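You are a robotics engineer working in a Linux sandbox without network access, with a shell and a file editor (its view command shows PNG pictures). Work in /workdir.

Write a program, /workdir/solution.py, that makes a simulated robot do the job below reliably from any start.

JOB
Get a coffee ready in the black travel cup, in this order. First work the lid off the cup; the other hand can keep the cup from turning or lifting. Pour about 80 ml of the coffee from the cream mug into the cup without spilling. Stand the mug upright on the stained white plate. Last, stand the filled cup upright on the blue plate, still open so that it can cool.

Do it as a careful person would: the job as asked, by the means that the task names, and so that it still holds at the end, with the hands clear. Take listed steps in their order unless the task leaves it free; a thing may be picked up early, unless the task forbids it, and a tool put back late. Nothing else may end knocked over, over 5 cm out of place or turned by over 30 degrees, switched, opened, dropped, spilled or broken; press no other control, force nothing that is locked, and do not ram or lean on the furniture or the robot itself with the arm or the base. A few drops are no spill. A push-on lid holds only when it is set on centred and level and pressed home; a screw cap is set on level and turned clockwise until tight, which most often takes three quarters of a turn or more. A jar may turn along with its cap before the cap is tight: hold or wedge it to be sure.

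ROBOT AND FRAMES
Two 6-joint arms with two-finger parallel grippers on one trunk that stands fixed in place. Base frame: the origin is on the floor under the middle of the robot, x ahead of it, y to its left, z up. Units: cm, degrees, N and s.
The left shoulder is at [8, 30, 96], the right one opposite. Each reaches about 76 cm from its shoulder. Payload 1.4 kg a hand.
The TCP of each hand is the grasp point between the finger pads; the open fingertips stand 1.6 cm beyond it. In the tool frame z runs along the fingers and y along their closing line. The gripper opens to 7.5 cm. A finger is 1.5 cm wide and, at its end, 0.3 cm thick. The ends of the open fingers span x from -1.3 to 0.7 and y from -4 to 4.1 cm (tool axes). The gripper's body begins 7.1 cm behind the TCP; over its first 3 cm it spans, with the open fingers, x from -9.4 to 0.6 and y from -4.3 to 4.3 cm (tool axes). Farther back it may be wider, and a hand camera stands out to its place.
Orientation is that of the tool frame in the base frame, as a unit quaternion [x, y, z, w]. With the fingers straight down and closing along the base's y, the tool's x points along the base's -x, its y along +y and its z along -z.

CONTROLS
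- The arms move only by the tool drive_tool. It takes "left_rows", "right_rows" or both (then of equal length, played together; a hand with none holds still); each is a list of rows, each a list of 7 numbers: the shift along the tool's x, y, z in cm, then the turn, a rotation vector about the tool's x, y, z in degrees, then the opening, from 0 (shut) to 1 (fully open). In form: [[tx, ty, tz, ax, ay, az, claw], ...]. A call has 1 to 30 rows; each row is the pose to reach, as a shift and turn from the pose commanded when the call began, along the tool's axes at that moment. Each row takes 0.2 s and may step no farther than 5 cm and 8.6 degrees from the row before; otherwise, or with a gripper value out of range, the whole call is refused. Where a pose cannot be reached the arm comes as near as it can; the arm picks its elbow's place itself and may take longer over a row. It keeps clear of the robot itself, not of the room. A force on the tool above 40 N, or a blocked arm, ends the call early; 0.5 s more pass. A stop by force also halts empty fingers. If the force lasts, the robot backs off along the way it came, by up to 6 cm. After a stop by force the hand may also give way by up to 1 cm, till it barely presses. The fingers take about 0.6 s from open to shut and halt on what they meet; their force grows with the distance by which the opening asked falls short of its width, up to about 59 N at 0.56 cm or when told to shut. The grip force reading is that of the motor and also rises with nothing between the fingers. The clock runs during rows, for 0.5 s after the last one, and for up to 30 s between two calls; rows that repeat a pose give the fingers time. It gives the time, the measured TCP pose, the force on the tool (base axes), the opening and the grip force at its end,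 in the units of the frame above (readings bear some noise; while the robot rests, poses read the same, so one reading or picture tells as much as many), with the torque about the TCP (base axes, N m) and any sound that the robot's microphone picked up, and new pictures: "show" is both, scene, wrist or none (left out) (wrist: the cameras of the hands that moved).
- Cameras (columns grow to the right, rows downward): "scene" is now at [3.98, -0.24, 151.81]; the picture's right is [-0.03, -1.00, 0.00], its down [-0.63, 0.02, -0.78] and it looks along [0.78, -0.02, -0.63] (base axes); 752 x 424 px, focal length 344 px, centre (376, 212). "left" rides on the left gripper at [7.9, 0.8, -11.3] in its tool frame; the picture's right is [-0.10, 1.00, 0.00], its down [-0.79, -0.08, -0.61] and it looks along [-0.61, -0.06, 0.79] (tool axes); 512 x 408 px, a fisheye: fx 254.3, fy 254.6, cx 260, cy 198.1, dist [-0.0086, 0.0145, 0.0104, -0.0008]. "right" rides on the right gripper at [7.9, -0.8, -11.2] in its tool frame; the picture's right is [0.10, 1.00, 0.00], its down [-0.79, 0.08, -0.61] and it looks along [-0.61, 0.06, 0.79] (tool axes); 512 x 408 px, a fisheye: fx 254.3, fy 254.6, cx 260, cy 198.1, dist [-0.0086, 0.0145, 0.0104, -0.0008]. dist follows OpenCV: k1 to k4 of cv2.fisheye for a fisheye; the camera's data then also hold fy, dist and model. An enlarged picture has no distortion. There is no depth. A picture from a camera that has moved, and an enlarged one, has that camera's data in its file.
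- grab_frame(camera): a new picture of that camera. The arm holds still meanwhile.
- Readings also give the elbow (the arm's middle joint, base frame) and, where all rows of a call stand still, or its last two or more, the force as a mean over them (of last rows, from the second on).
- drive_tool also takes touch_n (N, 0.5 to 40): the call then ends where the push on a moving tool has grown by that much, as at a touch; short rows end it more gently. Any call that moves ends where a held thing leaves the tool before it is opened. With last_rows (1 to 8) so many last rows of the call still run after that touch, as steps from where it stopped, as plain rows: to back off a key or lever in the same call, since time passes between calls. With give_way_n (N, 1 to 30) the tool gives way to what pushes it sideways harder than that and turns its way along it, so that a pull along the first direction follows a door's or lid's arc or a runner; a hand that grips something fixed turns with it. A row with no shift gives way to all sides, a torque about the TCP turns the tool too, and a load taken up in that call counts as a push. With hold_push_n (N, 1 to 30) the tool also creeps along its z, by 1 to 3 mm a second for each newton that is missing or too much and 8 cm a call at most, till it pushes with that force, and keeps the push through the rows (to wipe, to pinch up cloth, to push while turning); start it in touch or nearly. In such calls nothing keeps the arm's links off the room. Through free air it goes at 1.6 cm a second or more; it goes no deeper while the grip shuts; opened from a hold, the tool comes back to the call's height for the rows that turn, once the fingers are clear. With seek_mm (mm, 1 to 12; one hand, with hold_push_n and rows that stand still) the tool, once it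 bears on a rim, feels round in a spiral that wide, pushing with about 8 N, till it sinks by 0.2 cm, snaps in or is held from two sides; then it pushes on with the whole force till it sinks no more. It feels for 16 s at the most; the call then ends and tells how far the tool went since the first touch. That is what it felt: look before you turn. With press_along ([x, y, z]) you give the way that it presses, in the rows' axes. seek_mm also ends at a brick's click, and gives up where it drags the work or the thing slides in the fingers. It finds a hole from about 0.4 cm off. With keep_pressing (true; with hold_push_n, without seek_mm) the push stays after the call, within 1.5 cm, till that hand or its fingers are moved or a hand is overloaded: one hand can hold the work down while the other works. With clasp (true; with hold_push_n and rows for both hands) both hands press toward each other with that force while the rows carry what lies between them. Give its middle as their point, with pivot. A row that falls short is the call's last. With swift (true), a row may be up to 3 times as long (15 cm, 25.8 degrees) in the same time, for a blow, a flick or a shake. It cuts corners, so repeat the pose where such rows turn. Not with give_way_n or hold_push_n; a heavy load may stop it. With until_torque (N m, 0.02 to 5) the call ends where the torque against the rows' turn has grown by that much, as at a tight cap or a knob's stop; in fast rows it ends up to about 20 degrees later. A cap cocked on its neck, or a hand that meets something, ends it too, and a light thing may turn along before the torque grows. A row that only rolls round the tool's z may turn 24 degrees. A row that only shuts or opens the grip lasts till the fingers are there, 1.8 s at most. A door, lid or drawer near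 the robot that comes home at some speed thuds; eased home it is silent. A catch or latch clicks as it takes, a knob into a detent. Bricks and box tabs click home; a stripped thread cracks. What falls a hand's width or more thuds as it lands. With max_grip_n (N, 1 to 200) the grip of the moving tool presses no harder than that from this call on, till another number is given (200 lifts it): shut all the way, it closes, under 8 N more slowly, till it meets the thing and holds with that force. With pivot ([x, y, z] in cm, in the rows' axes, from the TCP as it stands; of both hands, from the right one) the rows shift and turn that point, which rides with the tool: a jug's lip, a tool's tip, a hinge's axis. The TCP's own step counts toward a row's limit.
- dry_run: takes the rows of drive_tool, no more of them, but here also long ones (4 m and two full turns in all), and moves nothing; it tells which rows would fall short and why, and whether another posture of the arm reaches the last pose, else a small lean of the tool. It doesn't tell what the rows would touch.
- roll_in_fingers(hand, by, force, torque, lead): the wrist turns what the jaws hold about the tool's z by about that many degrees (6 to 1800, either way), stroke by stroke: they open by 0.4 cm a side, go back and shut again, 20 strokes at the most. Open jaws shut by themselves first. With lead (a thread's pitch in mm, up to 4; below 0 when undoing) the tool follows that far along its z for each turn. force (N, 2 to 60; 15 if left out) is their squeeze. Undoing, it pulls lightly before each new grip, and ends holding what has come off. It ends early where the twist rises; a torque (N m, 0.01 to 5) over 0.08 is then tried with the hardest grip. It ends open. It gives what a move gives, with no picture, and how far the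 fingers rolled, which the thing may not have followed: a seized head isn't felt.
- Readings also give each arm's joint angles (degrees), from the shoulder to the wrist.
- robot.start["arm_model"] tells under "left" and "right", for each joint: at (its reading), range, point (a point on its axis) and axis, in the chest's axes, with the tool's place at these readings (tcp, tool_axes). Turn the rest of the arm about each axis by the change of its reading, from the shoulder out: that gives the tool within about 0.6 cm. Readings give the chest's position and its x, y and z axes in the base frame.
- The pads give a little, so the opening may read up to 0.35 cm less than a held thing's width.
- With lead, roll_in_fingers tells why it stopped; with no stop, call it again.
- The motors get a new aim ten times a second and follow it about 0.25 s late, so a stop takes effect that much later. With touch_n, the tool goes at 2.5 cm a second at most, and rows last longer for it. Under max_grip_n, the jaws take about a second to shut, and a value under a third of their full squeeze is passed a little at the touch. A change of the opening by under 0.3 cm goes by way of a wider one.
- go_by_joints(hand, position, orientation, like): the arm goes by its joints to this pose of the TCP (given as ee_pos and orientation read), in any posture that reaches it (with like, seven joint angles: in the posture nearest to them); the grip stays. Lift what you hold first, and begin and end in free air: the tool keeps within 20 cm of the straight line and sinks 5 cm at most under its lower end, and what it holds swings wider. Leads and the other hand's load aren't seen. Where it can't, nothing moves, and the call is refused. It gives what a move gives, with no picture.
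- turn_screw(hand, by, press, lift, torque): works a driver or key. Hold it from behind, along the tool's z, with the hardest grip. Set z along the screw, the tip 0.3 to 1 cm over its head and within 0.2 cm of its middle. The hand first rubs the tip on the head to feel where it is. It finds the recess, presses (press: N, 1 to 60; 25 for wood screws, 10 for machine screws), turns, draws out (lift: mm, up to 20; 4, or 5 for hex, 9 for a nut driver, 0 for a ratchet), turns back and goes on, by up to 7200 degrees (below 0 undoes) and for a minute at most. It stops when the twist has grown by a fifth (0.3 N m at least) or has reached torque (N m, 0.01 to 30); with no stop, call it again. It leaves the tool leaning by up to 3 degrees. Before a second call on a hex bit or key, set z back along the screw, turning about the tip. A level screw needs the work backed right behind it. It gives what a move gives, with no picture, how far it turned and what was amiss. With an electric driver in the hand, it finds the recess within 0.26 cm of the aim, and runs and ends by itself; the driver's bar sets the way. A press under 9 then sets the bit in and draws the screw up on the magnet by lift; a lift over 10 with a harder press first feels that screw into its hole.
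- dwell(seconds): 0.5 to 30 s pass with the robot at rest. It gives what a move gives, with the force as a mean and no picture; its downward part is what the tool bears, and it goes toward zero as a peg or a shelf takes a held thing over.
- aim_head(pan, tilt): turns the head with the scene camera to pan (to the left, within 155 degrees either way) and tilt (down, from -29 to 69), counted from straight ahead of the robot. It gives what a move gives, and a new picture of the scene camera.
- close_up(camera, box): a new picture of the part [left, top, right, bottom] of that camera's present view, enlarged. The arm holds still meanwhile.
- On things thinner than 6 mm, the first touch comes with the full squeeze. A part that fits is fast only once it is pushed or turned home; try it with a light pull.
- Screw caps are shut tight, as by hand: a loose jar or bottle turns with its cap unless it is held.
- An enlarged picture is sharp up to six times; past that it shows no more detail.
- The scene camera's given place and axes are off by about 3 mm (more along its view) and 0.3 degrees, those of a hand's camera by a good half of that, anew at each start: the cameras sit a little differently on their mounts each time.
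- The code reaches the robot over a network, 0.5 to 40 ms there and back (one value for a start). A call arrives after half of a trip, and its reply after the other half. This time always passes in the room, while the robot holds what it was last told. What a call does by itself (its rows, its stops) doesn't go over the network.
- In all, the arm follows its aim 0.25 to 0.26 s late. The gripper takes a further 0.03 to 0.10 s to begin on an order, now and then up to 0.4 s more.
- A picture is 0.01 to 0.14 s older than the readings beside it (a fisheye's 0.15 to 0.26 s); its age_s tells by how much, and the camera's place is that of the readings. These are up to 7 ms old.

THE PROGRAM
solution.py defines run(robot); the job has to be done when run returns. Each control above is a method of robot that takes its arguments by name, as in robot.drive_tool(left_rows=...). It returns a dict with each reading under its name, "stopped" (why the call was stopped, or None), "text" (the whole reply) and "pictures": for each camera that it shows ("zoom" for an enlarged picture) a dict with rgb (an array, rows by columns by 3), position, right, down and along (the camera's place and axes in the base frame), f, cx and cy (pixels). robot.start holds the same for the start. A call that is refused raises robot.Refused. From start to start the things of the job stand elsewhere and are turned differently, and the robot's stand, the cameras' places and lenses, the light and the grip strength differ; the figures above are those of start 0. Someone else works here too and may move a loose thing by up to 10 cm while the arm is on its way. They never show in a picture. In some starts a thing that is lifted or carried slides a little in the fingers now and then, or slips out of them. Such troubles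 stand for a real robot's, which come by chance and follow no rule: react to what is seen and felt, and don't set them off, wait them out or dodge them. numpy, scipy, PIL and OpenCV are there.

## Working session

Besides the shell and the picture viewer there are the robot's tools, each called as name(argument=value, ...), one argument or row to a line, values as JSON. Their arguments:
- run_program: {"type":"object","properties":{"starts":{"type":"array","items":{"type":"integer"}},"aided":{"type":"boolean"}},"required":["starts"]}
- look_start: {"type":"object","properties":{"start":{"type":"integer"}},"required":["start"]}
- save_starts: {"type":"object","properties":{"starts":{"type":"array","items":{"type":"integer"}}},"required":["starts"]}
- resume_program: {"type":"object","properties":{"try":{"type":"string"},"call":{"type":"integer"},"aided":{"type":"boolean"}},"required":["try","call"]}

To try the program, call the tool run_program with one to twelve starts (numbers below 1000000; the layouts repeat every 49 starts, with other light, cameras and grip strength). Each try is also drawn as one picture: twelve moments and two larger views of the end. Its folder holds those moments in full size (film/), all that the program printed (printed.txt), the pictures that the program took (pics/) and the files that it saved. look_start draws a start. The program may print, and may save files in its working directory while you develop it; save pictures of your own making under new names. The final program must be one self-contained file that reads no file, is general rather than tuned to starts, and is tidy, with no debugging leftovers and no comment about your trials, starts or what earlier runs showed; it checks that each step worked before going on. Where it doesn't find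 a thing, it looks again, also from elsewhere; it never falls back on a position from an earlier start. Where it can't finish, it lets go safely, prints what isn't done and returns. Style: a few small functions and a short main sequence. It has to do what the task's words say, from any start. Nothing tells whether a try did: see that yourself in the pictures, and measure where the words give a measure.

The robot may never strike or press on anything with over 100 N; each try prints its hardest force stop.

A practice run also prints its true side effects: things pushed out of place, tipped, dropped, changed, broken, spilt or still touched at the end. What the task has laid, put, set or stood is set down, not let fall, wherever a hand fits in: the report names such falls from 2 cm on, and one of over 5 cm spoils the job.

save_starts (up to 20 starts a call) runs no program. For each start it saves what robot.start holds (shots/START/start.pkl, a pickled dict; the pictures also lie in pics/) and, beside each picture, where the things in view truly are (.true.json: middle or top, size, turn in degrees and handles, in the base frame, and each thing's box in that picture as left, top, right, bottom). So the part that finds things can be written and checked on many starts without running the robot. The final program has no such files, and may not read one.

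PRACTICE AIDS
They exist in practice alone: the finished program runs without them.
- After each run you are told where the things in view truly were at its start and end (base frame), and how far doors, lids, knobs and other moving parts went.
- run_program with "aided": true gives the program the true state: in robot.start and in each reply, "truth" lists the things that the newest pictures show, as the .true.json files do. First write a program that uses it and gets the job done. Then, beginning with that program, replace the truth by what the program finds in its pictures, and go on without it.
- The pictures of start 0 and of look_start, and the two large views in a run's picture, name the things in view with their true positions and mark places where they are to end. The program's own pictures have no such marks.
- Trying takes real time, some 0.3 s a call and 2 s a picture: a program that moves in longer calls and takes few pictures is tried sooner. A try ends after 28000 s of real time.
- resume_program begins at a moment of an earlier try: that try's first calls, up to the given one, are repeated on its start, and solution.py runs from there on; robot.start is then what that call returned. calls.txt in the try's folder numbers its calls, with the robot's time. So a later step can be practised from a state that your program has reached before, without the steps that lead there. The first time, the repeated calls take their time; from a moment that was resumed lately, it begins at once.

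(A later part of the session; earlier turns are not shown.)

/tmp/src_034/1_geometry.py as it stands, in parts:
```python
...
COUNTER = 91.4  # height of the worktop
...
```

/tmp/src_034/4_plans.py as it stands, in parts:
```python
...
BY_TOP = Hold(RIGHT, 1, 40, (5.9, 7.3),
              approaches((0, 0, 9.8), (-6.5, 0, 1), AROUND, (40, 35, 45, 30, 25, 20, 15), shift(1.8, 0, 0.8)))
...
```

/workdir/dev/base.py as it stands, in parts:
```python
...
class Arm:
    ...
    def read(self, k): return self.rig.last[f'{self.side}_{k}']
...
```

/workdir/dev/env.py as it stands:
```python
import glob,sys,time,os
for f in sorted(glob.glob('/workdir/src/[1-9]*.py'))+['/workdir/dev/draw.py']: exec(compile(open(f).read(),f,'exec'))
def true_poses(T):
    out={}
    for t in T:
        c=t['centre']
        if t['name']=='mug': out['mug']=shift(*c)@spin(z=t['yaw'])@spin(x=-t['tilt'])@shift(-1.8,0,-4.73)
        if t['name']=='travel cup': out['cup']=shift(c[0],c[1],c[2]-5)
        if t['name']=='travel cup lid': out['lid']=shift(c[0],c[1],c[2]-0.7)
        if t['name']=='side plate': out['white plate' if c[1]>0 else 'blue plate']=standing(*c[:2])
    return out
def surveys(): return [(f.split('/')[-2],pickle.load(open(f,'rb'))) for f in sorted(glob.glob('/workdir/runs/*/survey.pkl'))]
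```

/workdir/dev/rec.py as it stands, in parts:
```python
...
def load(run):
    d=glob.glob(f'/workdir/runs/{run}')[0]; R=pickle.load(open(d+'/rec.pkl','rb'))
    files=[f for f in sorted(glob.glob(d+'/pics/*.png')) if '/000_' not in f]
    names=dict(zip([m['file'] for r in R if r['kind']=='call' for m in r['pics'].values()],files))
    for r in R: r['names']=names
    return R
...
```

```bash
cd /workdir && cat dev/hooks.py dev/build.sh dev/mkres.py dev/lg.sh dev/ed.py; cat dev/rec.py
```

```text
# ================================================================ logging for practice only
import pickle, time, traceback
np.set_printoptions(precision=2, suppress=True, linewidth=200)
_LOG, _REC, _N = open('log.txt', 'w'), [], [0]
_RIG = []
def _log(*a):
    print(f'[{_N[0]}]', *a, file=_LOG, flush=True)
def _truth():
    out = {}
    for t in _RIG[0].now.get('truth') or []:
        c = t['centre']
        if t['name'] == 'mug': out['mug'] = (np.array(c) - apply(spin(z=t['yaw']), [1.8, 0, 4.73]), t['yaw'], t['tilt'], t['foot_top_z'][0])
        if t['name'] == 'travel cup': out['cup'] = (np.array(c) - [0, 0, 5], 0, t['tilt'], t['foot_top_z'][0])
        if t['name'] == 'travel cup lid': out['lid'] = (np.array(c) - [0, 0, 0.7], 0, t['tilt'], t['foot_top_z'][0])
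        if t['name'] == 'side plate': out['white plate' if c[1] > 0 else 'blue plate'] = (np.array(c) - [0, 0, 1], 0, t['tilt'], t['foot_top_z'][0])
    return out
def _tr(name):
    t = _truth().get(name)
    return '' if t is None else f'true {t[0].round(1)} yaw {t[1]} tilt {t[2]} foot {t[3] - COUNTER:.1f}'
def _hd(P): return f"h{yaw_of(P @ spin(y=-90)):.0f}/d{tilt_of(P) - 90:.0f}"
def _xy(P): return 'None' if P is None else f"({P[0, 3]:.1f},{P[1, 3]:.1f},{P[2, 3] - COUNTER:.1f};{yaw_of(P):.0f})"
def _wrap(owner, name, after=None, before=None):
    d = globals()
    if owner is None and name not in d or owner is not None and not hasattr(owner, name): return
    f = d[name] if owner is None else getattr(owner, name)
    def g(*a, **k):
        if before: before(*a, **k)
        try:
            r = f(*a, **k)
        except Setback as s:
            if not hasattr(s, 'told'): s.told = 1; _log('SETBACK in', name, s, 'shares', _SH[-2:])
            raise
        if after: after(r, *a, **k)
        return r
    d.__setitem__(name, g) if owner is None else setattr(owner, name, g)
_SH = []
def _call(r, rig, control, **k):
    _RIG[:] = [rig]; _N[0] += 1
    for cam, p in (r.get('pictures') or {}).items(): p['file'] = f'{_N[0]:03d}_{cam}'
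    note = [l for l in r['text'].split('\n') if not l.startswith(('t:', 'left_', 'right_', 'chest', 'head', 'taken', 'stops so')) and 'joints allow' not in l and 'pics/' not in l]
    if control == 'drive_tool' and note: _log('note', note)
    _REC.append(dict(kind='call', n=_N[0], control=control, t=rig.now['t'], real=time.time() - _T0[0], clock=time.time(), truth=r.get('truth'), now={k: v for k, v in rig.now.items() if k.startswith(('left_', 'right_'))},
                     arms={a.name: dict(goal=a.goal, aim=a.aim, pose=a.pose, trim=a.trim.copy(), weight=a.weight, grasp=a.grasp, load=a.load) for a in rig.arms.values()}, room=dict(rig.room.poses), edge=rig.room.edge,
                     pics={c: _meta(p) for c, p in (r.get('pictures') or {}).items()}))
def _meta(p): return {k: v for k, v in p.items() if k not in ('rgb', 'colours')}
def _refine(r, pic, shape, pose, balls, expected, spread):
    _SH.append(round(float(r[1]), 2))
    _REC.append(dict(kind='refine', n=_N[0], pic=_meta(pic), shape=next(k for k, v in globals().items() if v is shape), pose=pose, balls=balls, expected=expected, spread=spread, result=r))
def _match(r, rig, name, guess, *a):
    t = _truth().get(name); P = rig.room.poses.get(name)
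    _log(' match', name, _xy(P) if r else 'NO ' + _xy(guess), _SH[-len(THINGS[name].shapes):], '' if t is None or not r else f"err {(P[:3, 3] - t[0]).round(1)} {wrap(yaw_of(P) - t[1]) * (name == 'mug'):.0f} tilt {t[2]}")
def _sight(r, rig, arm, name, expected, *a):
    if r is None: return _log(' sight', arm.name, name, 'NONE', _SH[-1])
    c = [0, 0, 5]; R = arm.pose[:3, :3]
    _log(' sight', arm.name, name, max(_SH[-6:]), 'd', apply(r, c) - apply(expected, c), 'turn', turn_of(r @ inv(expected)).round(1), 'cam', np.round(arm.camera_shifts[-1:], 2), _tr(name))
def _peek(arm, tag):
    if arm.move and 'truth' in arm.rig.robot.start and PEEK:
        arm.rig.call('grab_frame', camera=arm.name)
    if arm.move: _log(tag, arm.name, arm.move.name, 'w', arm.width, 'goal', _xy(arm.goal @ inv(arm.grasp)), 'read', _xy(arm.pose @ inv(arm.grasp)), _tr(arm.move.name) if PEEK else '')
_T0 = [0]; _wrap(Rig, 'call', _call, lambda *a, **k: _T0.__setitem__(0, time.time())); _wrap(None, 'refine', _refine); _wrap(Rig, 'match', _match); _wrap(Rig, 'sight', _sight)
_wrap(Rig, 'confirm', lambda r, rig, *n: _log(' confirm', n, _SH[len(_SH) - len(n):], [round(hidden(rig.wide, outline(rig.wide, rig.shapes[k], rig.room.poses[k])[0], rig.covers(k)).mean(), 2).item() for k in n]))
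_wrap(Rig, 'hang', lambda r, rig, arm: _log(' hang', r[0].round(1), round(r[1], 1), max(_SH[-20:]), 'read', _xy(arm.pose @ inv(arm.grasp)), _tr('mug')))
_wrap(Rig, 'survey', None, lambda rig: _log('SURVEY t', rig.now['t']))
_wrap(None, 'take', lambda r, rig, m: _log('taken w', rig.arms[m.hold.side].width, 'off', (inv(rig.arms[m.hold.side].goal) @ rig.arms[m.hold.side].pose)[:3, 3], 'trim', rig.arms[m.hold.side].trim.round(1), 'q3', joints(m.hold.side, rig.arms[m.hold.side].goal)[2].round()),
      lambda rig, m: _log('TAKE', m.name, next(k for k, v in globals().items() if isinstance(v, Hold) and v.ways is m.hold.ways), m.hold.side, _hd(m.way[2]), _xy(m.start), '>', _xy(m.end), 'q', joints(m.hold.side, m.way[2]).round()))
_wrap(None, "put", None, lambda rig, arm, end: _peek(arm, "carried"))
_wrap(None, 'release', None, lambda rig, arm: _peek(arm, 'release'))
_wrap(None, 'pull_apart', lambda r, rig: [_peek(a, 'parted') for a in rig.arms.values()])
_wrap(None, 'gauge', lambda r, pic, e: (_REC.append(dict(kind='gauge', n=_N[0], pic=_meta(pic), expected=e, result=r)), _log(' gauge ml', round(r[1], 1), 'tilt', round(tilt_of(e)), round(tilt_of(r[0]), 1), 'lip d', apply(r[0], MUG_LIP) - apply(e, MUG_LIP), 'turn', turn_of(inv(e) @ r[0]).round(1), 'true tilt', (_truth().get('mug') or [0] * 3)[2])))
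_wrap(None, 'stroke', lambda r, *a: _log('stroke', np.round(a, 1), 'peak', r.max()))
PEEK = True
_run = run
def run(robot):
    t0 = time.time()
    import signal, threading, os
    def late(*a): raise TimeoutError('watchdog')
    try:
        signal.signal(signal.SIGALRM, late); signal.alarm(3000)
    except ValueError:
        _log('no alarm')
    dog = threading.Timer(3100, lambda: os._exit(1)); dog.daemon = True; dog.start()
    try:
        _run(robot)
    except Exception:
        print(traceback.format_exc()[-120:]); _log(traceback.format_exc())
    dog.cancel(); signal.alarm(0)
    _log('END real', round(time.time() - t0), 'sim', _RIG[0].now['t'])
    pickle.dump(_REC, open('rec.pkl', 'wb'))
#!/bin/bash
cd /workdir
cat src/[1-9]*.py > solution.py
[ "$1" = final ] || cat dev/hooks.py >> solution.py
[ "$1" = nopeek ] && echo "PEEK = False" >> solution.py
python -m py_compile solution.py && wc -l solution.py
"""mkres.py RUN N body.py : solution.py that restores the rig of call N and runs _body(rig)."""
exec(open('/workdir/dev/rec.py').read())
run,N,body=sys.argv[1],int(sys.argv[2]),sys.argv[3]
R=[r for r in pickle.load(open(f'/workdir/runs/{run}/rec.pkl','rb')) if r['kind']=='call']
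r=[x for x in R if x['n']==N][0]; nx=[x for x in R if x['n']==N+1][0]; wide=[x for x in R if x['n']<=N and x['control']=='aim_head'][-1]['pics']['scene']
L=lambda v: v.tolist() if isinstance(v,np.ndarray) else {k:L(x) for k,x in v.items()} if isinstance(v,dict) else float(v) if isinstance(v,np.floating) else v
os.system('/workdir/dev/build.sh '+(sys.argv[4] if len(sys.argv)>4 else ''))
open('/workdir/solution.py','a').write(f'''
def _run(robot):
    rig = Rig(robot); _RIG[:] = [rig]
    A = lambda v: np.array(v) if isinstance(v, list) else v
    for arm in rig.arms.values():
        for k, v in {L(r['arms'])}[arm.name].items(): k == 'pose' or setattr(arm, k, A(v))
    rig.room = Room({r['edge']}, {{k: A(v) for k, v in {L(nx['room'])}.items()}})
    rig.wide = {{k: A(v) for k, v in {L(wide)}.items()}}; rig.wide['rgb'] = np.zeros((424, 752, 3), np.uint8)
    for arm in rig.arms.values(): arm.claw = 0 if rig.now[arm.name + '_grasp_force'] > 20 else 1; arm.weight_at = apply(arm.load, [0, 0, 4]) if arm.load is not None else arm.weight_at
    _body(rig)
'''+open(body).read())
#!/bin/bash
# lg.sh RUN [pattern] 
grep -v "match .*plate\|SURVEY\|stops so far: .'\]" /workdir/runs/$1/log.txt | grep "${2:-.}" | sed -e 's/  */ /g' -e 's/\[ /[/g' -e 's/ \]/]/g'| cut -c1-${3:-170}
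def sub(f, a, b):
    f='/workdir/src/'+f; s=open(f).read(); assert s.count(a)==1,(f,a,s.count(a)); open(f,'w').write(s.replace(a,b))
def between(f, a, b, new):
    f='/workdir/src/'+f; s=open(f).read(); i=s.index(a); j=s.index(b,i) if b else len(s); open(f,'w').write(s[:i]+new+s[j:])
G,V,A,P,R,S='1_geometry.py 2_vision.py 3_arms.py 4_plans.py 6_rig.py 7_steps.py'.split()
exec(open('/workdir/dev/env.py').read())
def load(run):
    d=glob.glob(f'/workdir/runs/{run}')[0]; R=pickle.load(open(d+'/rec.pkl','rb'))
    files=[f for f in sorted(glob.glob(d+'/pics/*.png')) if '/000_' not in f]
    names=dict(zip([m['file'] for r in R if r['kind']=='call' for m in r['pics'].values()],files))
    for r in R: r['names']=names
    return R
def getpic(r,meta=None):
    p=dict(meta or r['pic']); p['rgb']=cv2.imread(r['names'][p['file']])[:,:,::-1].copy(); return p
if __name__=='__main__' and sys.argv[0].endswith('rec.py'):
    ims=[];lab=[]
    for spec in sys.argv[1:]:
        run,ns=spec.split(':'); ns=[int(n) for n in ns.split(',')]
        for r in load(run):
            if r['kind']=='refine' and r['n'] in ns:
                ims.append(draw(getpic(r),[(globals()[r['shape']],r['result'][0])],450,0.7,r['balls'])); lab.append(f"{run} {r['n']} {r['shape']} {r['result'][1]:.2f}")
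    sheet(ims,4,labels=lab)
```

```bash
cd /workdir && dev/lg.sh 034_start25 'TAKE\|taken\|SETBACK\|note\|carried\|release' 200 | tail -22; cat runs/034_start25/printed.txt; cat dev/j.py; cat /tmp/body.py; cat /tmp/lag3.py /tmp/lag4.py
```

```text
[141] release left lid w 7.01 goal (55.1,39.0,0.2;41) read (55.7,39.2,0.5;41) 
[154] TAKE mug BY_RIM 1 h2/d45 (49.8,3.9,0.0;-178) > (47.5,2.0,0.0;155) q [-33. 22. 81. 38. 24. -26.]
[167] taken w 0.71 off [-0.27 -0.08 -0.1] trim [-0.1 -0.1 -0.5 0.4 -0.1 -0.3] q3 78.0
[171] carried left mug w 0.71 goal (47.5,2.0,2.3;155) read (47.6,2.0,2.0;155) 
[173] release left mug w 0.71 goal (47.5,2.0,-0.8;155) read (48.0,1.8,0.3;155) 
[186] TAKE mug BY_HANDLE 1 h-17/d34 (48.1,1.3,0.0;163) > None q [-44. 4. 121. 2. 22. -15.]
[199] taken w 1.36 off [-0.28 -0.12 0.08] trim [-0.3 -0.1 -0. 0. 0.1 -0.] q3 116.0
[202] carried left mug w 1.36 goal (48.1,1.3,2.3;163) read (48.7,1.2,2.9;163) 
[206] release left mug w 1.37 goal (48.1,1.3,-0.8;163) read (49.2,0.4,1.5;163) 
[219] TAKE mug BY_HANDLE 1 h-19/d30 (48.4,0.8,0.0;161) > None q [-44. 2. 124. -4. 22. -13.]
[233] taken w 1.39 off [-0.06 -0.07 0.01] trim [-0.6 -0.3 0.1 0.1 0.5 -0.2] q3 119.0
[270] carried left mug w 1.36 goal (45.2,22.1,6.1;160) read (45.5,22.3,5.8;160) 
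[274] release left mug w 1.36 goal (45.2,22.1,-0.1;160) read (46.6,22.1,1.6;160) 
[287] TAKE cup BY_TOP -1 h-30/d40 (40.7,-8.5,0.0;0) > (48.2,-36.7,0.7;0) q [46. 17. 88. 59. -48. 69.]
[299] taken w 6.42 off [-0.09 0.06 0.04] trim [0.3 -0.4 -0.1 0.1 0.6 0.] q3 88.0
[302] note ['stopped in row 9 (right hand): the held thing left the tool; the commanded pose is now the measured one']
[303] release right cup w 0.0 goal (47.4,-30.3,5.6;-1) read (47.4,-30.3,5.6;-1) 
[325] SETBACK in survey the cup is not in sight shares [0.24, 0.13]
[340] SETBACK in survey the cup is not in sight shares [0.13, 0.06]
[356] SETBACK in survey the cup is not in sight shares [0.24, 0.14]
[370] SETBACK in survey the cup is not in sight shares [0.25, 0.13]
[386] SETBACK in survey the cup is not in sight shares [0.14, 0.06]
Setback: the mug hangs too loosely in the fingers.
Setback: stopped in row 9 (right hand): the held thing left the tool; the commanded pose is now the measured one.
Setback: the cup is not in sight.
Setback: the cup is not in sight.
Setback: the cup is not in sight.
Setback: the cup is not in sight.
Setback: the cup is not in sight.
About 79 ml poured. Not done: stand the cup on the blue plate.
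exec(open('/workdir/dev/rec.py').read())
np.set_printoptions(precision=1,suppress=True,linewidth=200)
run,side,a,b=sys.argv[1:5]; s=1 if side=='left' else -1
for r in load(run):
    if r['kind']=='call' and int(a)<=r['n']<=int(b) and r['control']in('drive_tool','dwell'):
        A=r['arms'][side]; g=joints(s,A['goal']); n=r['now']; print(r['n'],f"t{r['t']:.0f}",'goal',g.round(),'aim-g',joints(s,A['aim'])-g,'q-g',joints(s,A['pose'])-g,n[side+'_force'],n[side+'_gripper_width'],n[side+'_grasp_force'])
def _body(rig):
    arm = rig.arms[LEFT]; arm.push = np.array([0,1,1,1,0,0]); rig.shapes['cup'] = OPEN_CUP
    arm.move = Move('mug', BY_HANDLE, None, None, None); cup = rig.room.poses['cup']; yaw = round(yaw_of(arm.carried) / 5) * 5
    def go(tag, tilt, still=1, slack=3, tail=(), step=0.7, **kw):
        aims = [arm.aim_for(g) for g in line(arm.goal, tipped(cup, yaw, tilt) @ arm.grasp, step, 4 * step)]
        aims += [aims[-1]] * still
        if slack:
            arm.push = np.array([0, 1, 1, 1, 0, 0]); aims += [arm.aim_for(arm.goal)] * slack
        aims += [aims[-1] @ t for t in tail]
        t = rig.now['t']; r = rig.call('drive_tool', **arm.rows(aims), **kw); D = inv(arm.aim) @ arm.pose; p = arm.pose
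        dt = rig.now['t'] - t; rig.call('dwell', seconds=0.5)
        _log(tag, tilt, len(aims), (r['stopped'] or 'ok')[:18], f'dt {dt:.1f} lag {norm(D[:3, 3]):.1f} {norm(turn_of(D)):.1f} dz {(p - arm.goal)[2, 3]:.1f} drift {norm((arm.pose - p)[:3, 3]):.2f}')
        if r['stopped']: arm.regain(); arm.aim = shift(z=-1.0) @ arm.aim
        return r['stopped']
    for tag, kw in [('touchlong', dict(touch_n=40, slack=6)), ('touch00', dict(touch_n=40, still=3, slack=0)), ('roll', dict(tail=[spin(z=-1.5)])), ('roll+', dict(tail=[spin(z=0.5)])),
                    ('rollstill', dict(tail=[spin(z=-1.5)] * 5)), ('down', dict(tail=[shift(y=0.3)])), ('downstill', dict(tail=[shift(y=0.3)] * 5)), ('slow', dict(step=0.2))]:
        for tilt in 52, 47, 52, 48:
            go(tag, tilt, **kw)
exec(open('/workdir/dev/env.py').read())
import re,pickle
np.set_printoptions(precision=1,suppress=True,linewidth=200)
for spec in sys.argv[1:]:
    run,a,b=spec.split(':')
    for c in pickle.load(open(f'/workdir/runs/{run}/rec.pkl','rb')):
        if c['kind']=='call' and int(a)<=c['n']<=int(b) and c['control'] in('drive_tool','dwell'):
            A=c['arms']['left']; D=inv(A['aim'])@A['pose']
            print(c['n'],c['control'][:3],c['t'],'z goal/aim/read',np.array([A[k][2,3]-COUNTER for k in ('goal','aim','pose')]),'lag %.1f %.1f'%(norm(D[:3,3]),norm(turn_of(D))),'qread',joints(1,A['pose']),'qaim-',joints(1,A['aim'])-joints(1,A['pose']),'F',c['now']['left_force'])
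exec(open('/workdir/dev/env.py').read())
import re,pickle
np.set_printoptions(precision=1,suppress=True,linewidth=200)
for run in sys.argv[1:]:
    tags={int(m[1])-1:m[2]+' '+m[3]+' '+m[4] for m in re.finditer(r'\[(\d+)\] (\S+) (\d+) \d+ (ok|st)',open(f'/workdir/runs/{run}/log.txt').read())}
    out=[]
    for c in pickle.load(open(f'/workdir/runs/{run}/rec.pkl','rb')):
        if c['kind']=='call' and c['n'] in tags:
            A=c['arms']['left']; out.append(tags[c['n']]+' '+' '.join('%.1f'%v for v in (joints(1,A['pose'])-joints(1,A['aim']))[1:]))
    for k in range(0,len(out),3): print(' | '.join(out[k:k+3]))
```

```bash
cd /workdir && grep -h "note" runs/0{25,28,29,32,34}_*/log.txt | sed -e 's/^\[[0-9]*\] //' | sort | uniq -c | sort -rn | head -20 | cut -c1-220; grep -l "left the\|slipped\|has left" runs/0{25,28,29,32,34}_*/log.txt
```

```text
     47 note ['heard: pop']
      8 note ['stopped in row 6 (left hand): the arm was blocked; the commanded pose is now the measured one']
      4 note ['stopped in row 9 (left hand): the arm was blocked; the commanded pose is now the measured one']
      2 note ['stopped in row 9 (right hand): the held thing left the tool; the commanded pose is now the measured one']
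      2 note ['stopped in row 1 (left hand): the held thing left the tool; the commanded pose is now the measured one']
      1 note ['stopped in row 9 (left hand): the held thing left the tool; the commanded pose is now the measured one']
      1 note ['stopped in row 8 (right hand): the held thing left the tool; the commanded pose is now the measured one']
      1 note ['stopped in row 8 (left hand): the held thing left the tool; the commanded pose is now the measured one']
      1 note ['stopped in row 8 (left hand): the arm was blocked; the commanded pose is now the measured one']
      1 note ['stopped in row 6 (right hand): the held thing left the tool; the commanded pose is now the measured one']
      1 note ['stopped in row 16 (left hand): the held thing left the tool; the commanded pose is now the measured one']
      1 note ['stopped in row 15 (left hand): the held thing left the tool; the commanded pose is now the measured one']
      1 note ['stopped in row 11 (left hand): the arm was blocked; the commanded pose is now the measured one']
runs/025_start0/log.txt
runs/025_start14/log.txt
runs/028_start1/log.txt
runs/029_start49/log.txt
runs/029_start54/log.txt
runs/032_start61/log.txt
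runs/032_start66/log.txt
runs/034_start25/log.txt
runs/034_start26/log.txt
```

```bash
cd /workdir && python dev/j.py 034_start25 right 296 304 | cut -c1-220; ls runs/034_start25/film; grep -H "left the tool\|loosely" runs/0{25,28,29,32,34}_*/log.txt | cut -c1-120
```

```text
296 t490 goal [ 49.  17.  85.  64. -46.  74.] aim-g [ 0.5 -0.9 -0.   0.1  0.9 -0.1] q-g [-0.1 -0.1  0.  -0.2  0.2 -0.2] [1.5, 2.2, 0.3] 7.49 0.1
298 t492 goal [ 45.  17.  88.  57. -47.  68.] aim-g [ 0.1 -0.9  0.4 -0.3  0.2 -0.3] q-g [-0.2 -0.4  0.5 -0.9  0.4 -0.4] [0.1, -1.0, -1.1] 7.49 0.2
299 t493 goal [ 45.  17.  88.  57. -47.  68.] aim-g [ 0.1 -0.9  0.4 -0.3  0.2 -0.3] q-g [-0.2 -0.4  0.4 -0.8  0.3 -0.4] [0.2, 0.4, -0.7] 6.42 37.8
300 t495 goal [ 45.  17.  83.  62. -47.  68.] aim-g [-0.2 -0.3 -1.  -0.2 -1.5 -0.3] q-g [-0.4 -0.4  0.5 -0.8 -0.7 -0.5] [-2.6, -4.0, -3.6] 6.41 30.4
301 t497 goal [ 31.   6.  97.  46. -41.  51.] aim-g [-0.2 -1.2  0.  -1.5 -0.4 -0.3] q-g [-0.4 -0.1  0.2 -0.9 -0.3 -0.6] [5.2, 6.8, 0.8] 6.41 30.1
302 t499 goal [ -3.   3.  98.  32. -19.  19.] aim-g [-0.2  0.1 -1.1 -2.2  0.1 -0.3] q-g [11.7 -2.5  1.6  2.2 -9.2  9. ] [-3.1, -2.6, -2.6] 3.74 0.2
303 t501 goal [ -3.   3.  98.  32. -19.  19.] aim-g [-0.2  0.1 -1.1 -2.2  0.1 -0.3] q-g [11.6 -2.5  1.5  2.3 -9.1  9. ] [0.4, -1.1, 0.4] 0.0 43.1
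304 t502 goal [  8.   1.  92.  42. -28.  28.] aim-g [-0.   0.5 -0.4  0.4  0.  -0. ] q-g [-0.  -0.   0.3 -0.   0.   0. ] [-2.7, -1.3, -3.3] 0.0 42.9
00_0s.png
01_52s.png
02_105s.png
03_163s.png
04_245s.png
05_342s.png
06_517s.png
07_536s.png
08_554s.png
09_572s.png
10_591s.png
11_607s.png
runs/025_start0/log.txt:[26] note ['stopped in row 8 (left hand): the held thing left the tool; the commanded pose is no
runs/025_start0/log.txt:[228] note ['stopped in row 6 (right hand): the held thing left the tool; the commanded pose is 
runs/025_start14/log.txt:[168] note ['stopped in row 1 (left hand): the held thing left the tool; the commanded pose is 
runs/025_start14/log.txt:[169] SETBACK in release stopped in row 1 (left hand): the held thing left the tool; the comman
runs/028_start1/log.txt:[223] note ['stopped in row 8 (right hand): the held thing left the tool; the commanded pose is 
runs/029_start49/log.txt:[31] note ['stopped in row 15 (left hand): the held thing left the tool; the commanded pose is 
runs/029_start54/log.txt:[25] note ['stopped in row 9 (left hand): the held thing left the tool; the commanded pose is n
runs/032_start61/log.txt:[237] note ['stopped in row 9 (right hand): the held thing left the tool; the commanded pose is
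runs/032_start66/log.txt:[26] note ['stopped in row 16 (left hand): the held thing left the tool; the commanded pose is 
runs/034_start25/log.txt:[302] note ['stopped in row 9 (right hand): the held thing left the tool; the commanded pose is
runs/034_start26/log.txt:[25] note ['stopped in row 1 (left hand): the held thing left the tool; the commanded pose is n
runs/034_start26/log.txt:[26] SETBACK in release stopped in row 1 (left hand): the held thing left the tool; the command
```

```bash
cd /workdir && cat > /tmp/cs.py <<'E'
exec(open('/workdir/dev/env.py').read())
import re,pickle
np.set_printoptions(precision=1,suppress=True,linewidth=200)
for run in sys.argv[1:]:
    log=open(f'/workdir/runs/{run}/log.txt').read()
    C={c['n']:c for c in pickle.load(open(f'/workdir/runs/{run}/rec.pkl','rb')) if c['kind']=='call'}
    for m in re.finditer(r'TAKE cup BY_TOP -1 (\S+) (\S+) > (\S+).*?\[(\d+)\] taken.*?\[(\d+)\] release right([^\n]*)',log,re.S):
        a,b=int(m[4]),int(m[5])
        ws=[C[n]['now']['right_gripper_width'] for n in range(a,b+1)]
        if max(ws)-min(ws)>0.06:
            print(run,m[1],m[2],m[3])
            for n in range(a,b+1):
                c=C[n]; A=c['arms']['right']; t=[x for x in c['truth'] or [] if x['name']=='travel cup']
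                g=C[a+1]['arms']['right']['grasp']
                print('  ',n,c['control'][:5],c['t'],c['now']['right_gripper_width'],c['now']['right_grasp_force'],(A['pose']@inv(g))[:3,3]-[0,0,COUNTER],*([np.array(t[0]['centre'])-[0,0,COUNTER+5],t[0]['tilt']] if t and c['pics'] else []))
E
python /tmp/cs.py $(cd runs; ls -d 0{25,28,29,32,34}_start*) 2>&1 | cut -c1-120
```

```text
025_start0 h-20/d25 (56.4,-9.9,0.0;0) (66.8,-34.8,0.7;0)
   227 drive 402.2 6.38 34.0 [56.3 -9.7  0.1]
   228 drive 404.8 2.94 0.0 [56.9 -9.5  4.9]
   229 dwell 406.8 0.0 44.6 [56.9 -9.5  4.8]
028_start1 h-30/d40 (48.1,-11.0,0.0;0) (47.4,-42.4,0.7;0)
   220 drive 359.2 6.34 33.5 [ 47.7 -11.   -0.3]
   221 drive 360.7 6.34 33.6 [ 48.4 -10.8   2.1]
   222 drive 363.2 6.4 31.8 [ 48.8 -22.9   3.2]
   223 drive 365.2 2.61 0.1 [ 48.6 -35.1   6. ]
   224 dwell 367.2 0.01 11.3 [ 48.6 -35.    6. ]
028_start6 h-10/d40 (41.8,1.3,0.0;0) (51.2,-21.8,0.7;0)
   205 drive 344.8 6.42 34.0 [41.8  1.5 -0. ]
   206 drive 346.3 6.42 33.9 [41.7  1.6  2.5]
   207 drive 347.6 6.37 31.2 [43.8 -3.4  2.9]
   208 drive 350.9 6.28 33.7 [ 51.4 -21.5   5.2]
   209 close 350.9 6.28 33.7 [ 51.4 -21.5   5.2] [ 51.7 -21.2   5.6] 4
   210 drive 353.1 6.28 34.1 [ 51.3 -21.4   1. ]
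   211 drive 354.6 6.28 33.8 [ 51.3 -21.5   0.3]
029_start19 h-10/d40 (42.0,1.5,0.0;0) (46.0,-27.7,0.7;0)
   196 drive 340.7 6.26 34.8 [42.4  1.7  0.1]
   197 drive 342.2 6.26 35.7 [42.3  1.5  2.4]
   198 drive 344.2 6.26 35.7 [43.9 -9.3  3. ]
   199 drive 346.7 6.13 31.2 [ 46.5 -27.7   5.2]
   200 close 346.7 6.13 31.2 [ 46.5 -27.7   5.2] [ 46.1 -26.8   5.6] 4
   201 drive 349.0 6.13 31.5 [ 46.5 -27.6   1. ]
   202 drive 350.5 6.13 31.4 [ 46.7 -27.7   0.2]
029_start49 h-20/d30 (55.2,-10.9,0.0;0) (66.8,-35.0,0.7;0)
   257 drive 434.1 6.37 34.7 [ 55.3 -10.9   0.2]
   258 drive 435.6 6.37 34.3 [ 55.4 -10.7   2.9]
   259 drive 437.1 6.37 34.1 [ 58.8 -17.7   2.3]
   260 drive 443.3 6.31 35.8 [ 67.1 -34.7   4.4]
   261 close 443.3 6.31 35.8 [ 67.1 -34.7   4.4] [ 67.5 -35.4   5.5] 4
   262 drive 448.3 6.31 36.0 [ 67.  -34.8   2.3]
   263 drive 450.4 6.24 36.7 [ 67.  -34.8   0.8]
029_start9 h-10/d40 (46.6,1.8,0.0;0) (44.4,-26.9,0.7;0)
   204 drive 340.2 6.41 35.4 [46.6  1.8  0.3]
   205 drive 341.7 6.41 34.6 [47.   1.8  2.1]
   206 drive 343.6 6.36 31.1 [46.4 -7.3  2.5]
   207 drive 346.4 6.29 33.9 [ 44.9 -27.2   5.3]
   208 close 346.4 6.29 33.9 [ 44.9 -27.2   5.3] [ 44.8 -26.5   5.2] 3
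   209 drive 348.6 6.29 34.5 [ 45.  -27.2   0.9]
   210 drive 350.1 6.29 34.1 [ 45.5 -27.2   0.7]
032_start61 h0/d40 (49.4,2.5,0.0;0) (61.3,-19.6,0.7;0)
   234 drive 423.8 6.34 36.0 [49.5  2.5  0.1]
   235 drive 425.4 6.41 39.5 [49.6  2.4  2.3]
   236 drive 426.7 6.41 39.5 [52.2 -2.2  2.3]
   237 drive 428.9 2.14 0.1 [ 58.7 -12.8   6.1]
   238 dwell 430.9 0.02 1.5 [ 58.7 -12.7   6.1]
034_start24 h0/d40 (41.8,-11.9,0.0;0) (63.1,-27.2,0.7;0)
   180 drive 290.0 6.24 34.2 [ 41.8 -11.9  -0.2]
   181 drive 291.5 6.24 33.9 [ 42.  -11.8   2.4]
   182 drive 293.0 6.19 31.9 [ 48.2 -16.3   2.5]
   183 drive 296.2 6.17 32.5 [ 63.5 -27.3   5.4]
   184 close 296.2 6.17 32.5 [ 63.5 -27.3   5.4]
   185 drive 298.4 6.17 32.0 [ 63.4 -27.3   0.6]
   186 drive 299.9 6.19 31.7 [ 63.5 -27.3   0.3]
034_start25 h-30/d40 (40.7,-8.5,0.0;0) (48.2,-36.7,0.7;0)
   299 drive 493.2 6.42 37.8 [40.8 -8.4  0. ]
   300 drive 494.8 6.41 30.4 [41.1 -8.9  2.5]
   301 drive 496.6 6.41 30.1 [ 43.4 -17.6   2.6]
   302 drive 498.9 3.74 0.2 [ 47.4 -30.2   5.6]
   303 dwell 501.0 0.0 43.1 [ 47.4 -30.3   5.6]
```

```bash
cd /workdir && for r in $(cd runs; ls -d 0{25,28,29,32}_start*); do grep -H "carried right cup" runs/$r/log.txt | sed -e 's/runs.//; s/.log.txt//; s/carried right cup//; s/  */ /g; s/yaw 0//' | awk '{print}' ; done | sed -e 's/goal [^ ]* //' | cut -c1-120 | awk -F'read ' '{split($2,a,/[,;]/); n=split($0,b," "); d=b[n]-a[3]; if (d<-0.9 || d>1.2) print $0, " d=",d; else c++} END {print c, "others"}'
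```

```text
025_start0:[82] w 6.99 read (56.0,-10.0,4.0;1)   d= -4
025_start0:[255] w 6.36 read (66.8,-34.8,5.3;-0)   d= -5.3
025_start10:[231] w 6.33 read (52.3,-38.9,5.2;0)   d= -5.2
025_start14:[69] w 6.91 read (56.7,-10.5,3.6;0)   d= -3.6
025_start16:[24] w 7.02 read (41.4,-8.6,4.4;1)   d= -4.4
025_start16:[249] w 6.36 read (58.0,-34.6,5.2;0)   d= -5.2
028_start1:[59] w 6.94 read (47.7,-10.8,1.8;-1)   d= -1.8
028_start1:[254] w 6.36 read (47.6,-42.3,5.2;0)   d= -5.2
028_start11:[68] w 7.04 read (42.2,-1.5,2.3;0)   d= -2.3
028_start11:[220] w 6.34 read (57.7,-24.6,5.3;0)   d= -5.3
028_start12:[187] w 6.4 read (62.9,-20.0,5.2;-0)   d= -5.2
028_start14:[61] w 6.93 read (56.9,-10.6,1.8;-0)   d= -1.8
028_start14:[226] w 6.28 read (65.3,-35.9,5.2;0)   d= -5.2
028_start15:[57] w 7.02 read (50.2,-3.3,1.7;20)   d= -1.7
028_start15:[267] w 6.35 read (49.7,-27.3,5.0;0)   d= -5
028_start2:[54] w 6.94 read (48.1,-2.8,2.4;0)   d= -2.4
028_start2:[208] w 6.3 read (41.9,-28.1,5.2;0)   d= -5.2
028_start3:[53] w 6.93 read (45.6,-5.7,2.6;1)   d= -2.6
028_start3:[207] w 6.39 read (45.0,-35.7,5.1;-0)   d= -5.1
028_start4:[58] w 6.95 read (44.0,-1.4,2.5;0)   d= -2.5
028_start4:[215] w 6.39 read (53.8,-30.9,5.0;0)   d= -5
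028_start6:[27] w 7.05 read (41.4,1.3,2.0;-1)   d= -2
028_start6:[209] w 6.28 read (51.4,-21.5,5.2;0)   d= -5.2
028_start9:[59] w 7.01 read (45.5,1.3,2.1;-0)   d= -2.1
029_start114:[25] w 7.02 read (41.4,-9.1,2.1;-0)   d= -2.1
029_start114:[243] w 6.4 read (57.3,-34.0,5.1;-0)   d= -5.1
029_start13:[58] w 6.92 read (40.6,4.8,2.5;0)   d= -2.5
029_start13:[215] w 6.25 read (54.6,-19.1,5.3;-0)   d= -5.3
029_start17:[58] w 7.05 read (46.4,-1.7,1.9;0)   d= -1.9
029_start17:[218] w 6.25 read (52.4,-27.9,5.2;-0)   d= -5.2
029_start18:[184] w 6.33 read (70.6,-21.1,5.7;0)   d= -5.7
029_start19:[52] w 7.02 read (41.6,1.7,2.4;0)   d= -2.4
029_start19:[200] w 6.13 read (46.5,-27.7,5.2;0)   d= -5.2
029_start49:[97] w 6.96 read (54.9,-11.6,2.3;0)   d= -2.3
029_start49:[261] w 6.31 read (67.1,-34.7,4.4;0)   d= -4.4
029_start54:[214] w 6.37 read (47.7,-39.4,5.2;0)   d= -5.2
029_start56:[192] w 6.32 read (70.0,-27.7,5.5;0)   d= -5.5
029_start57:[27] w 6.96 read (41.5,-4.1,2.7;1)   d= -2.7
029_start57:[179] w 6.24 read (51.2,-31.3,5.1;0)   d= -5.1
029_start59:[216] w 6.4 read (52.1,-39.7,5.3;-0)   d= -5.3
029_start63:[27] w 7.04 read (56.3,-10.6,1.6;0)   d= -1.6
029_start63:[183] w 6.31 read (64.9,-37.3,5.4;0)   d= -5.4
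029_start9:[55] w 6.96 read (45.5,1.4,1.9;-0)   d= -1.9
029_start9:[208] w 6.29 read (44.9,-27.2,5.3;-0)   d= -5.3
032_start50:[68] w 7.07 read (41.5,-9.2,2.1;-0)   d= -2.1
032_start50:[239] w 6.28 read (46.4,-43.0,4.6;-0)   d= -4.6
032_start51:[56] w 6.99 read (37.7,-1.4,2.8;-0)   d= -2.8
032_start52:[67] w 7.04 read (49.6,-6.1,2.2;-0)   d= -2.2
032_start52:[225] w 6.38 read (45.4,-36.4,5.4;-0)   d= -5.4
032_start53:[91] w 6.92 read (43.7,-1.5,1.9;0)   d= -1.9
032_start53:[245] w 6.36 read (53.6,-31.6,5.2;0)   d= -5.2
032_start55:[28] w 7.0 read (41.4,0.1,2.5;0)   d= -2.5
032_start55:[98] w 7.01 read (41.2,1.6,2.2;-0)   d= -2.2
032_start55:[131] w 6.93 read (41.3,1.3,2.1;-0)   d= -2.1
032_start55:[314] w 6.35 read (51.7,-22.1,5.1;0)   d= -5.1
032_start58:[93] w 6.98 read (45.4,1.3,1.9;-0)   d= -1.9
032_start58:[246] w 6.34 read (44.7,-27.2,5.2;0)   d= -5.2
032_start60:[67] w 7.01 read (41.6,0.2,2.7;0)   d= -2.7
032_start60:[217] w 6.32 read (56.6,-24.7,5.1;0)   d= -5.1
032_start61:[270] w 6.31 read (61.7,-20.0,5.0;-0)   d= -5
032_start62:[28] w 7.06 read (41.0,1.4,1.9;-0)   d= -1.9
032_start62:[237] w 6.26 read (54.8,-19.3,5.3;-0)   d= -5.3
032_start64:[57] w 6.97 read (52.2,-4.5,2.3;20)   d= -2.3
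032_start64:[231] w 6.39 read (50.0,-27.4,4.8;0)   d= -4.8
032_start66:[83] w 7.02 read (41.8,4.6,2.6;-0)   d= -2.6
032_start66:[250] w 6.45 read (52.2,-27.2,5.3;0)   d= -5.3
032_start67:[93] w 7.05 read (52.0,-9.2,2.2;-0)   d= -2.2
032_start67:[248] w 6.27 read (71.0,-21.6,5.3;-0)   d= -5.3
 others
```

```bash
cd /workdir && cat > /tmp/cs2.py <<'E'
exec(open('/workdir/dev/env.py').read())
import re,pickle
np.set_printoptions(precision=1,suppress=True,linewidth=200)
D=[]
for run in sys.argv[1:]:
    log=open(f'/workdir/runs/{run}/log.txt').read()
    C={c['n']:c for c in pickle.load(open(f'/workdir/runs/{run}/rec.pkl','rb')) if c['kind']=='call'}
    for m in re.finditer(r'TAKE cup BY_TOP -1 (\S+) (\S+) > (\S+).*?\[(\d+)\] taken.*?\[(\d+)\] (carried|release) right([^\n]*)',log,re.S):
        a,b=int(m[4]),int(m[5]); c=C[b]; t=[x for x in c['truth'] or [] if x['name']=='travel cup']
        if t and c['pics'] and m[6]=='carried':
            A=c['arms']['right']; d=np.array(t[0]['centre'])-[0,0,5]-(A['pose']@inv(A['grasp']))[:3,3]; foot=t[0]['foot_top_z'][0]-(A['goal']@inv(A['grasp']))[2,3]
            D.append(foot)
            if foot<-1.0 or t[0]['tilt']>7: print(run,b,m[1],m[3],'w',C[a]['now']['right_gripper_width'],c['now']['right_gripper_width'],'d',d,'foot-goal %.1f'%foot,'tilt',t[0]['tilt'])
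print(np.sort(D))
E
python /tmp/cs2.py $(cd runs; ls -d 0{25,28,29,32}_start*) 2>&1 | cut -c1-400
```

```text
028_start3 207 h-20/d40 (44.9,-35.7,0.7;0) w 6.36 6.39 d [-0.2  0.3 -3.2] foot-goal -3.3 tilt 4
029_start114 243 h-30/d40 (57.3,-33.9,0.7;0) w 6.39 6.4 d [ 0.4 -0.4 -2.4] foot-goal -2.4 tilt 1
032_start50 239 h-30/d40 (46.3,-43.0,0.7;0) w 6.28 6.28 d [ 0.6  1.5 -1.2] foot-goal -1.9 tilt 7
[-3.3 -2.4 -1.9 -0.9 -0.7 -0.6 -0.6 -0.6 -0.6 -0.5 -0.4 -0.4 -0.4 -0.3 -0.3 -0.3 -0.3 -0.2 -0.2 -0.1 -0.1 -0.1 -0.1 -0.  -0.   0.   0.   0.1  0.1  0.1  0.1  0.1  0.2  0.2  0.2  0.2  0.2  0.3  0.3
  0.3  0.3  0.3  0.4  0.4  0.4  0.7  0.7  0.7]
```

```bash
cd /workdir && cat > /tmp/cs3.py <<'E'
exec(open('/workdir/dev/env.py').read())
import re,pickle
np.set_printoptions(precision=1,suppress=True,linewidth=200)
D=[]
for run in sys.argv[1:]:
    log=open(f'/workdir/runs/{run}/log.txt').read()
    C={c['n']:c for c in pickle.load(open(f'/workdir/runs/{run}/rec.pkl','rb')) if c['kind']=='call'}
    for m in re.finditer(r'\[(\d+)\] carried left mug',log):
        b=int(m[1]); c=C[b+2]; t=[x for x in c['truth'] or [] if x['name']=='mug']
        A=c['arms']['left']; G=A['goal']@inv(A['grasp'])
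        if t and c['pics'] and G[2,3]>COUNTER+4:
            h=re.search(r'\[%d\]  hang (\[.*?\]) (\S+)'%(b+2),log)
            D.append((t[0]['foot_top_z'][0]-COUNTER,f"{run[:3]}/{run[9:]} x{G[0,3]:.0f} goal {G[2,3]-COUNTER:.1f} read {(A['pose']@inv(A['grasp']))[2,3]-COUNTER:.1f} foot {t[0]['foot_top_z'][0]-COUNTER:.1f} tilt {t[0]['tilt']} dr {h and h[2]}"))
D.sort()
for k in range(0,len(D),2): print(' | '.join(d[1] for d in D[k:k+2]))
E
python /tmp/cs3.py $(cd runs; ls -d 0{28,29,32}_start*) 2>&1 | cut -c1-400; grep -c "loosely" runs/0{28,29,32,34}_*/printed.txt | grep -v ":0"
```

```text
032/52 x49 goal 5.5 read 5.6 foot 3.2 tilt 12 dr 9.6 | 028/1 x50 goal 5.4 read 4.9 foot 3.5 tilt 5 dr 2.6
028/14 x62 goal 5.6 read 5.3 foot 3.7 tilt 8 dr 8.1 | 032/60 x47 goal 7.0 read 7.0 foot 4.0 tilt 15 dr 16.1
029/57 x50 goal 5.3 read 4.8 foot 4.2 tilt 3 dr 1.6 | 028/3 x49 goal 5.3 read 5.2 foot 4.4 tilt 2 dr 0.4
029/49 x63 goal 6.5 read 6.3 foot 4.4 tilt 8 dr 22.0 | 029/9 x48 goal 5.6 read 5.3 foot 4.4 tilt 5 dr 6.9
028/6 x49 goal 6.4 read 6.1 foot 4.5 tilt 8 dr 2.9 | 029/13 x48 goal 5.4 read 5.2 foot 4.5 tilt 3 dr 2.5
032/64 x43 goal 6.8 read 6.7 foot 4.5 tilt 11 dr 9.5 | 032/67 x61 goal 5.2 read 4.9 foot 4.5 tilt 1 dr 0.1
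032/55 x49 goal 7.1 read 7.1 foot 4.6 tilt 14 dr 11.7 | 032/58 x49 goal 5.4 read 5.1 foot 4.6 tilt 2 dr 1.2
032/62 x48 goal 5.4 read 5.3 foot 4.7 tilt 3 dr 2.1 | 028/12 x58 goal 5.4 read 4.9 foot 4.8 tilt 2 dr 1.2
029/18 x61 goal 5.3 read 5.0 foot 4.8 tilt 0 dr 0.7 | 032/53 x50 goal 5.5 read 5.2 foot 4.8 tilt 2 dr 2.4
032/61 x58 goal 7.1 read 6.9 foot 4.8 tilt 12 dr 10.9 | 028/2 x42 goal 5.3 read 5.1 foot 4.9 tilt 2 dr 4.7
028/4 x50 goal 5.3 read 5.2 foot 4.9 tilt 2 dr 0.4 | 029/19 x49 goal 6.8 read 6.9 foot 4.9 tilt 9 dr 9.5
029/54 x49 goal 5.2 read 4.7 foot 4.9 tilt 1 dr 0.1 | 029/63 x62 goal 5.4 read 5.1 foot 4.9 tilt 2 dr 0.8
032/50 x50 goal 5.3 read 5.3 foot 5.0 tilt 1 dr 0.2 | 032/66 x53 goal 6.6 read 6.4 foot 5.0 tilt 8 dr 11.4
029/114 x46 goal 6.8 read 6.6 foot 5.2 tilt 8 dr 11.0 | 029/17 x54 goal 5.3 read 5.2 foot 5.2 tilt 0 dr 0.4
029/59 x48 goal 5.4 read 5.4 foot 5.2 tilt 0 dr 0.3 | 028/11 x47 goal 6.3 read 6.4 foot 5.7 tilt 2 dr 1.2
028/15 x42 goal 5.6 read 5.2 foot 5.7 tilt 1 dr 6.2 | 029/56 x56 goal 5.5 read 5.4 foot 5.8 tilt 1 dr 1.3
runs/029_start114/printed.txt:2
runs/029_start54/printed.txt:1
runs/034_start21/printed.txt:1
runs/034_start25/printed.txt:1
```

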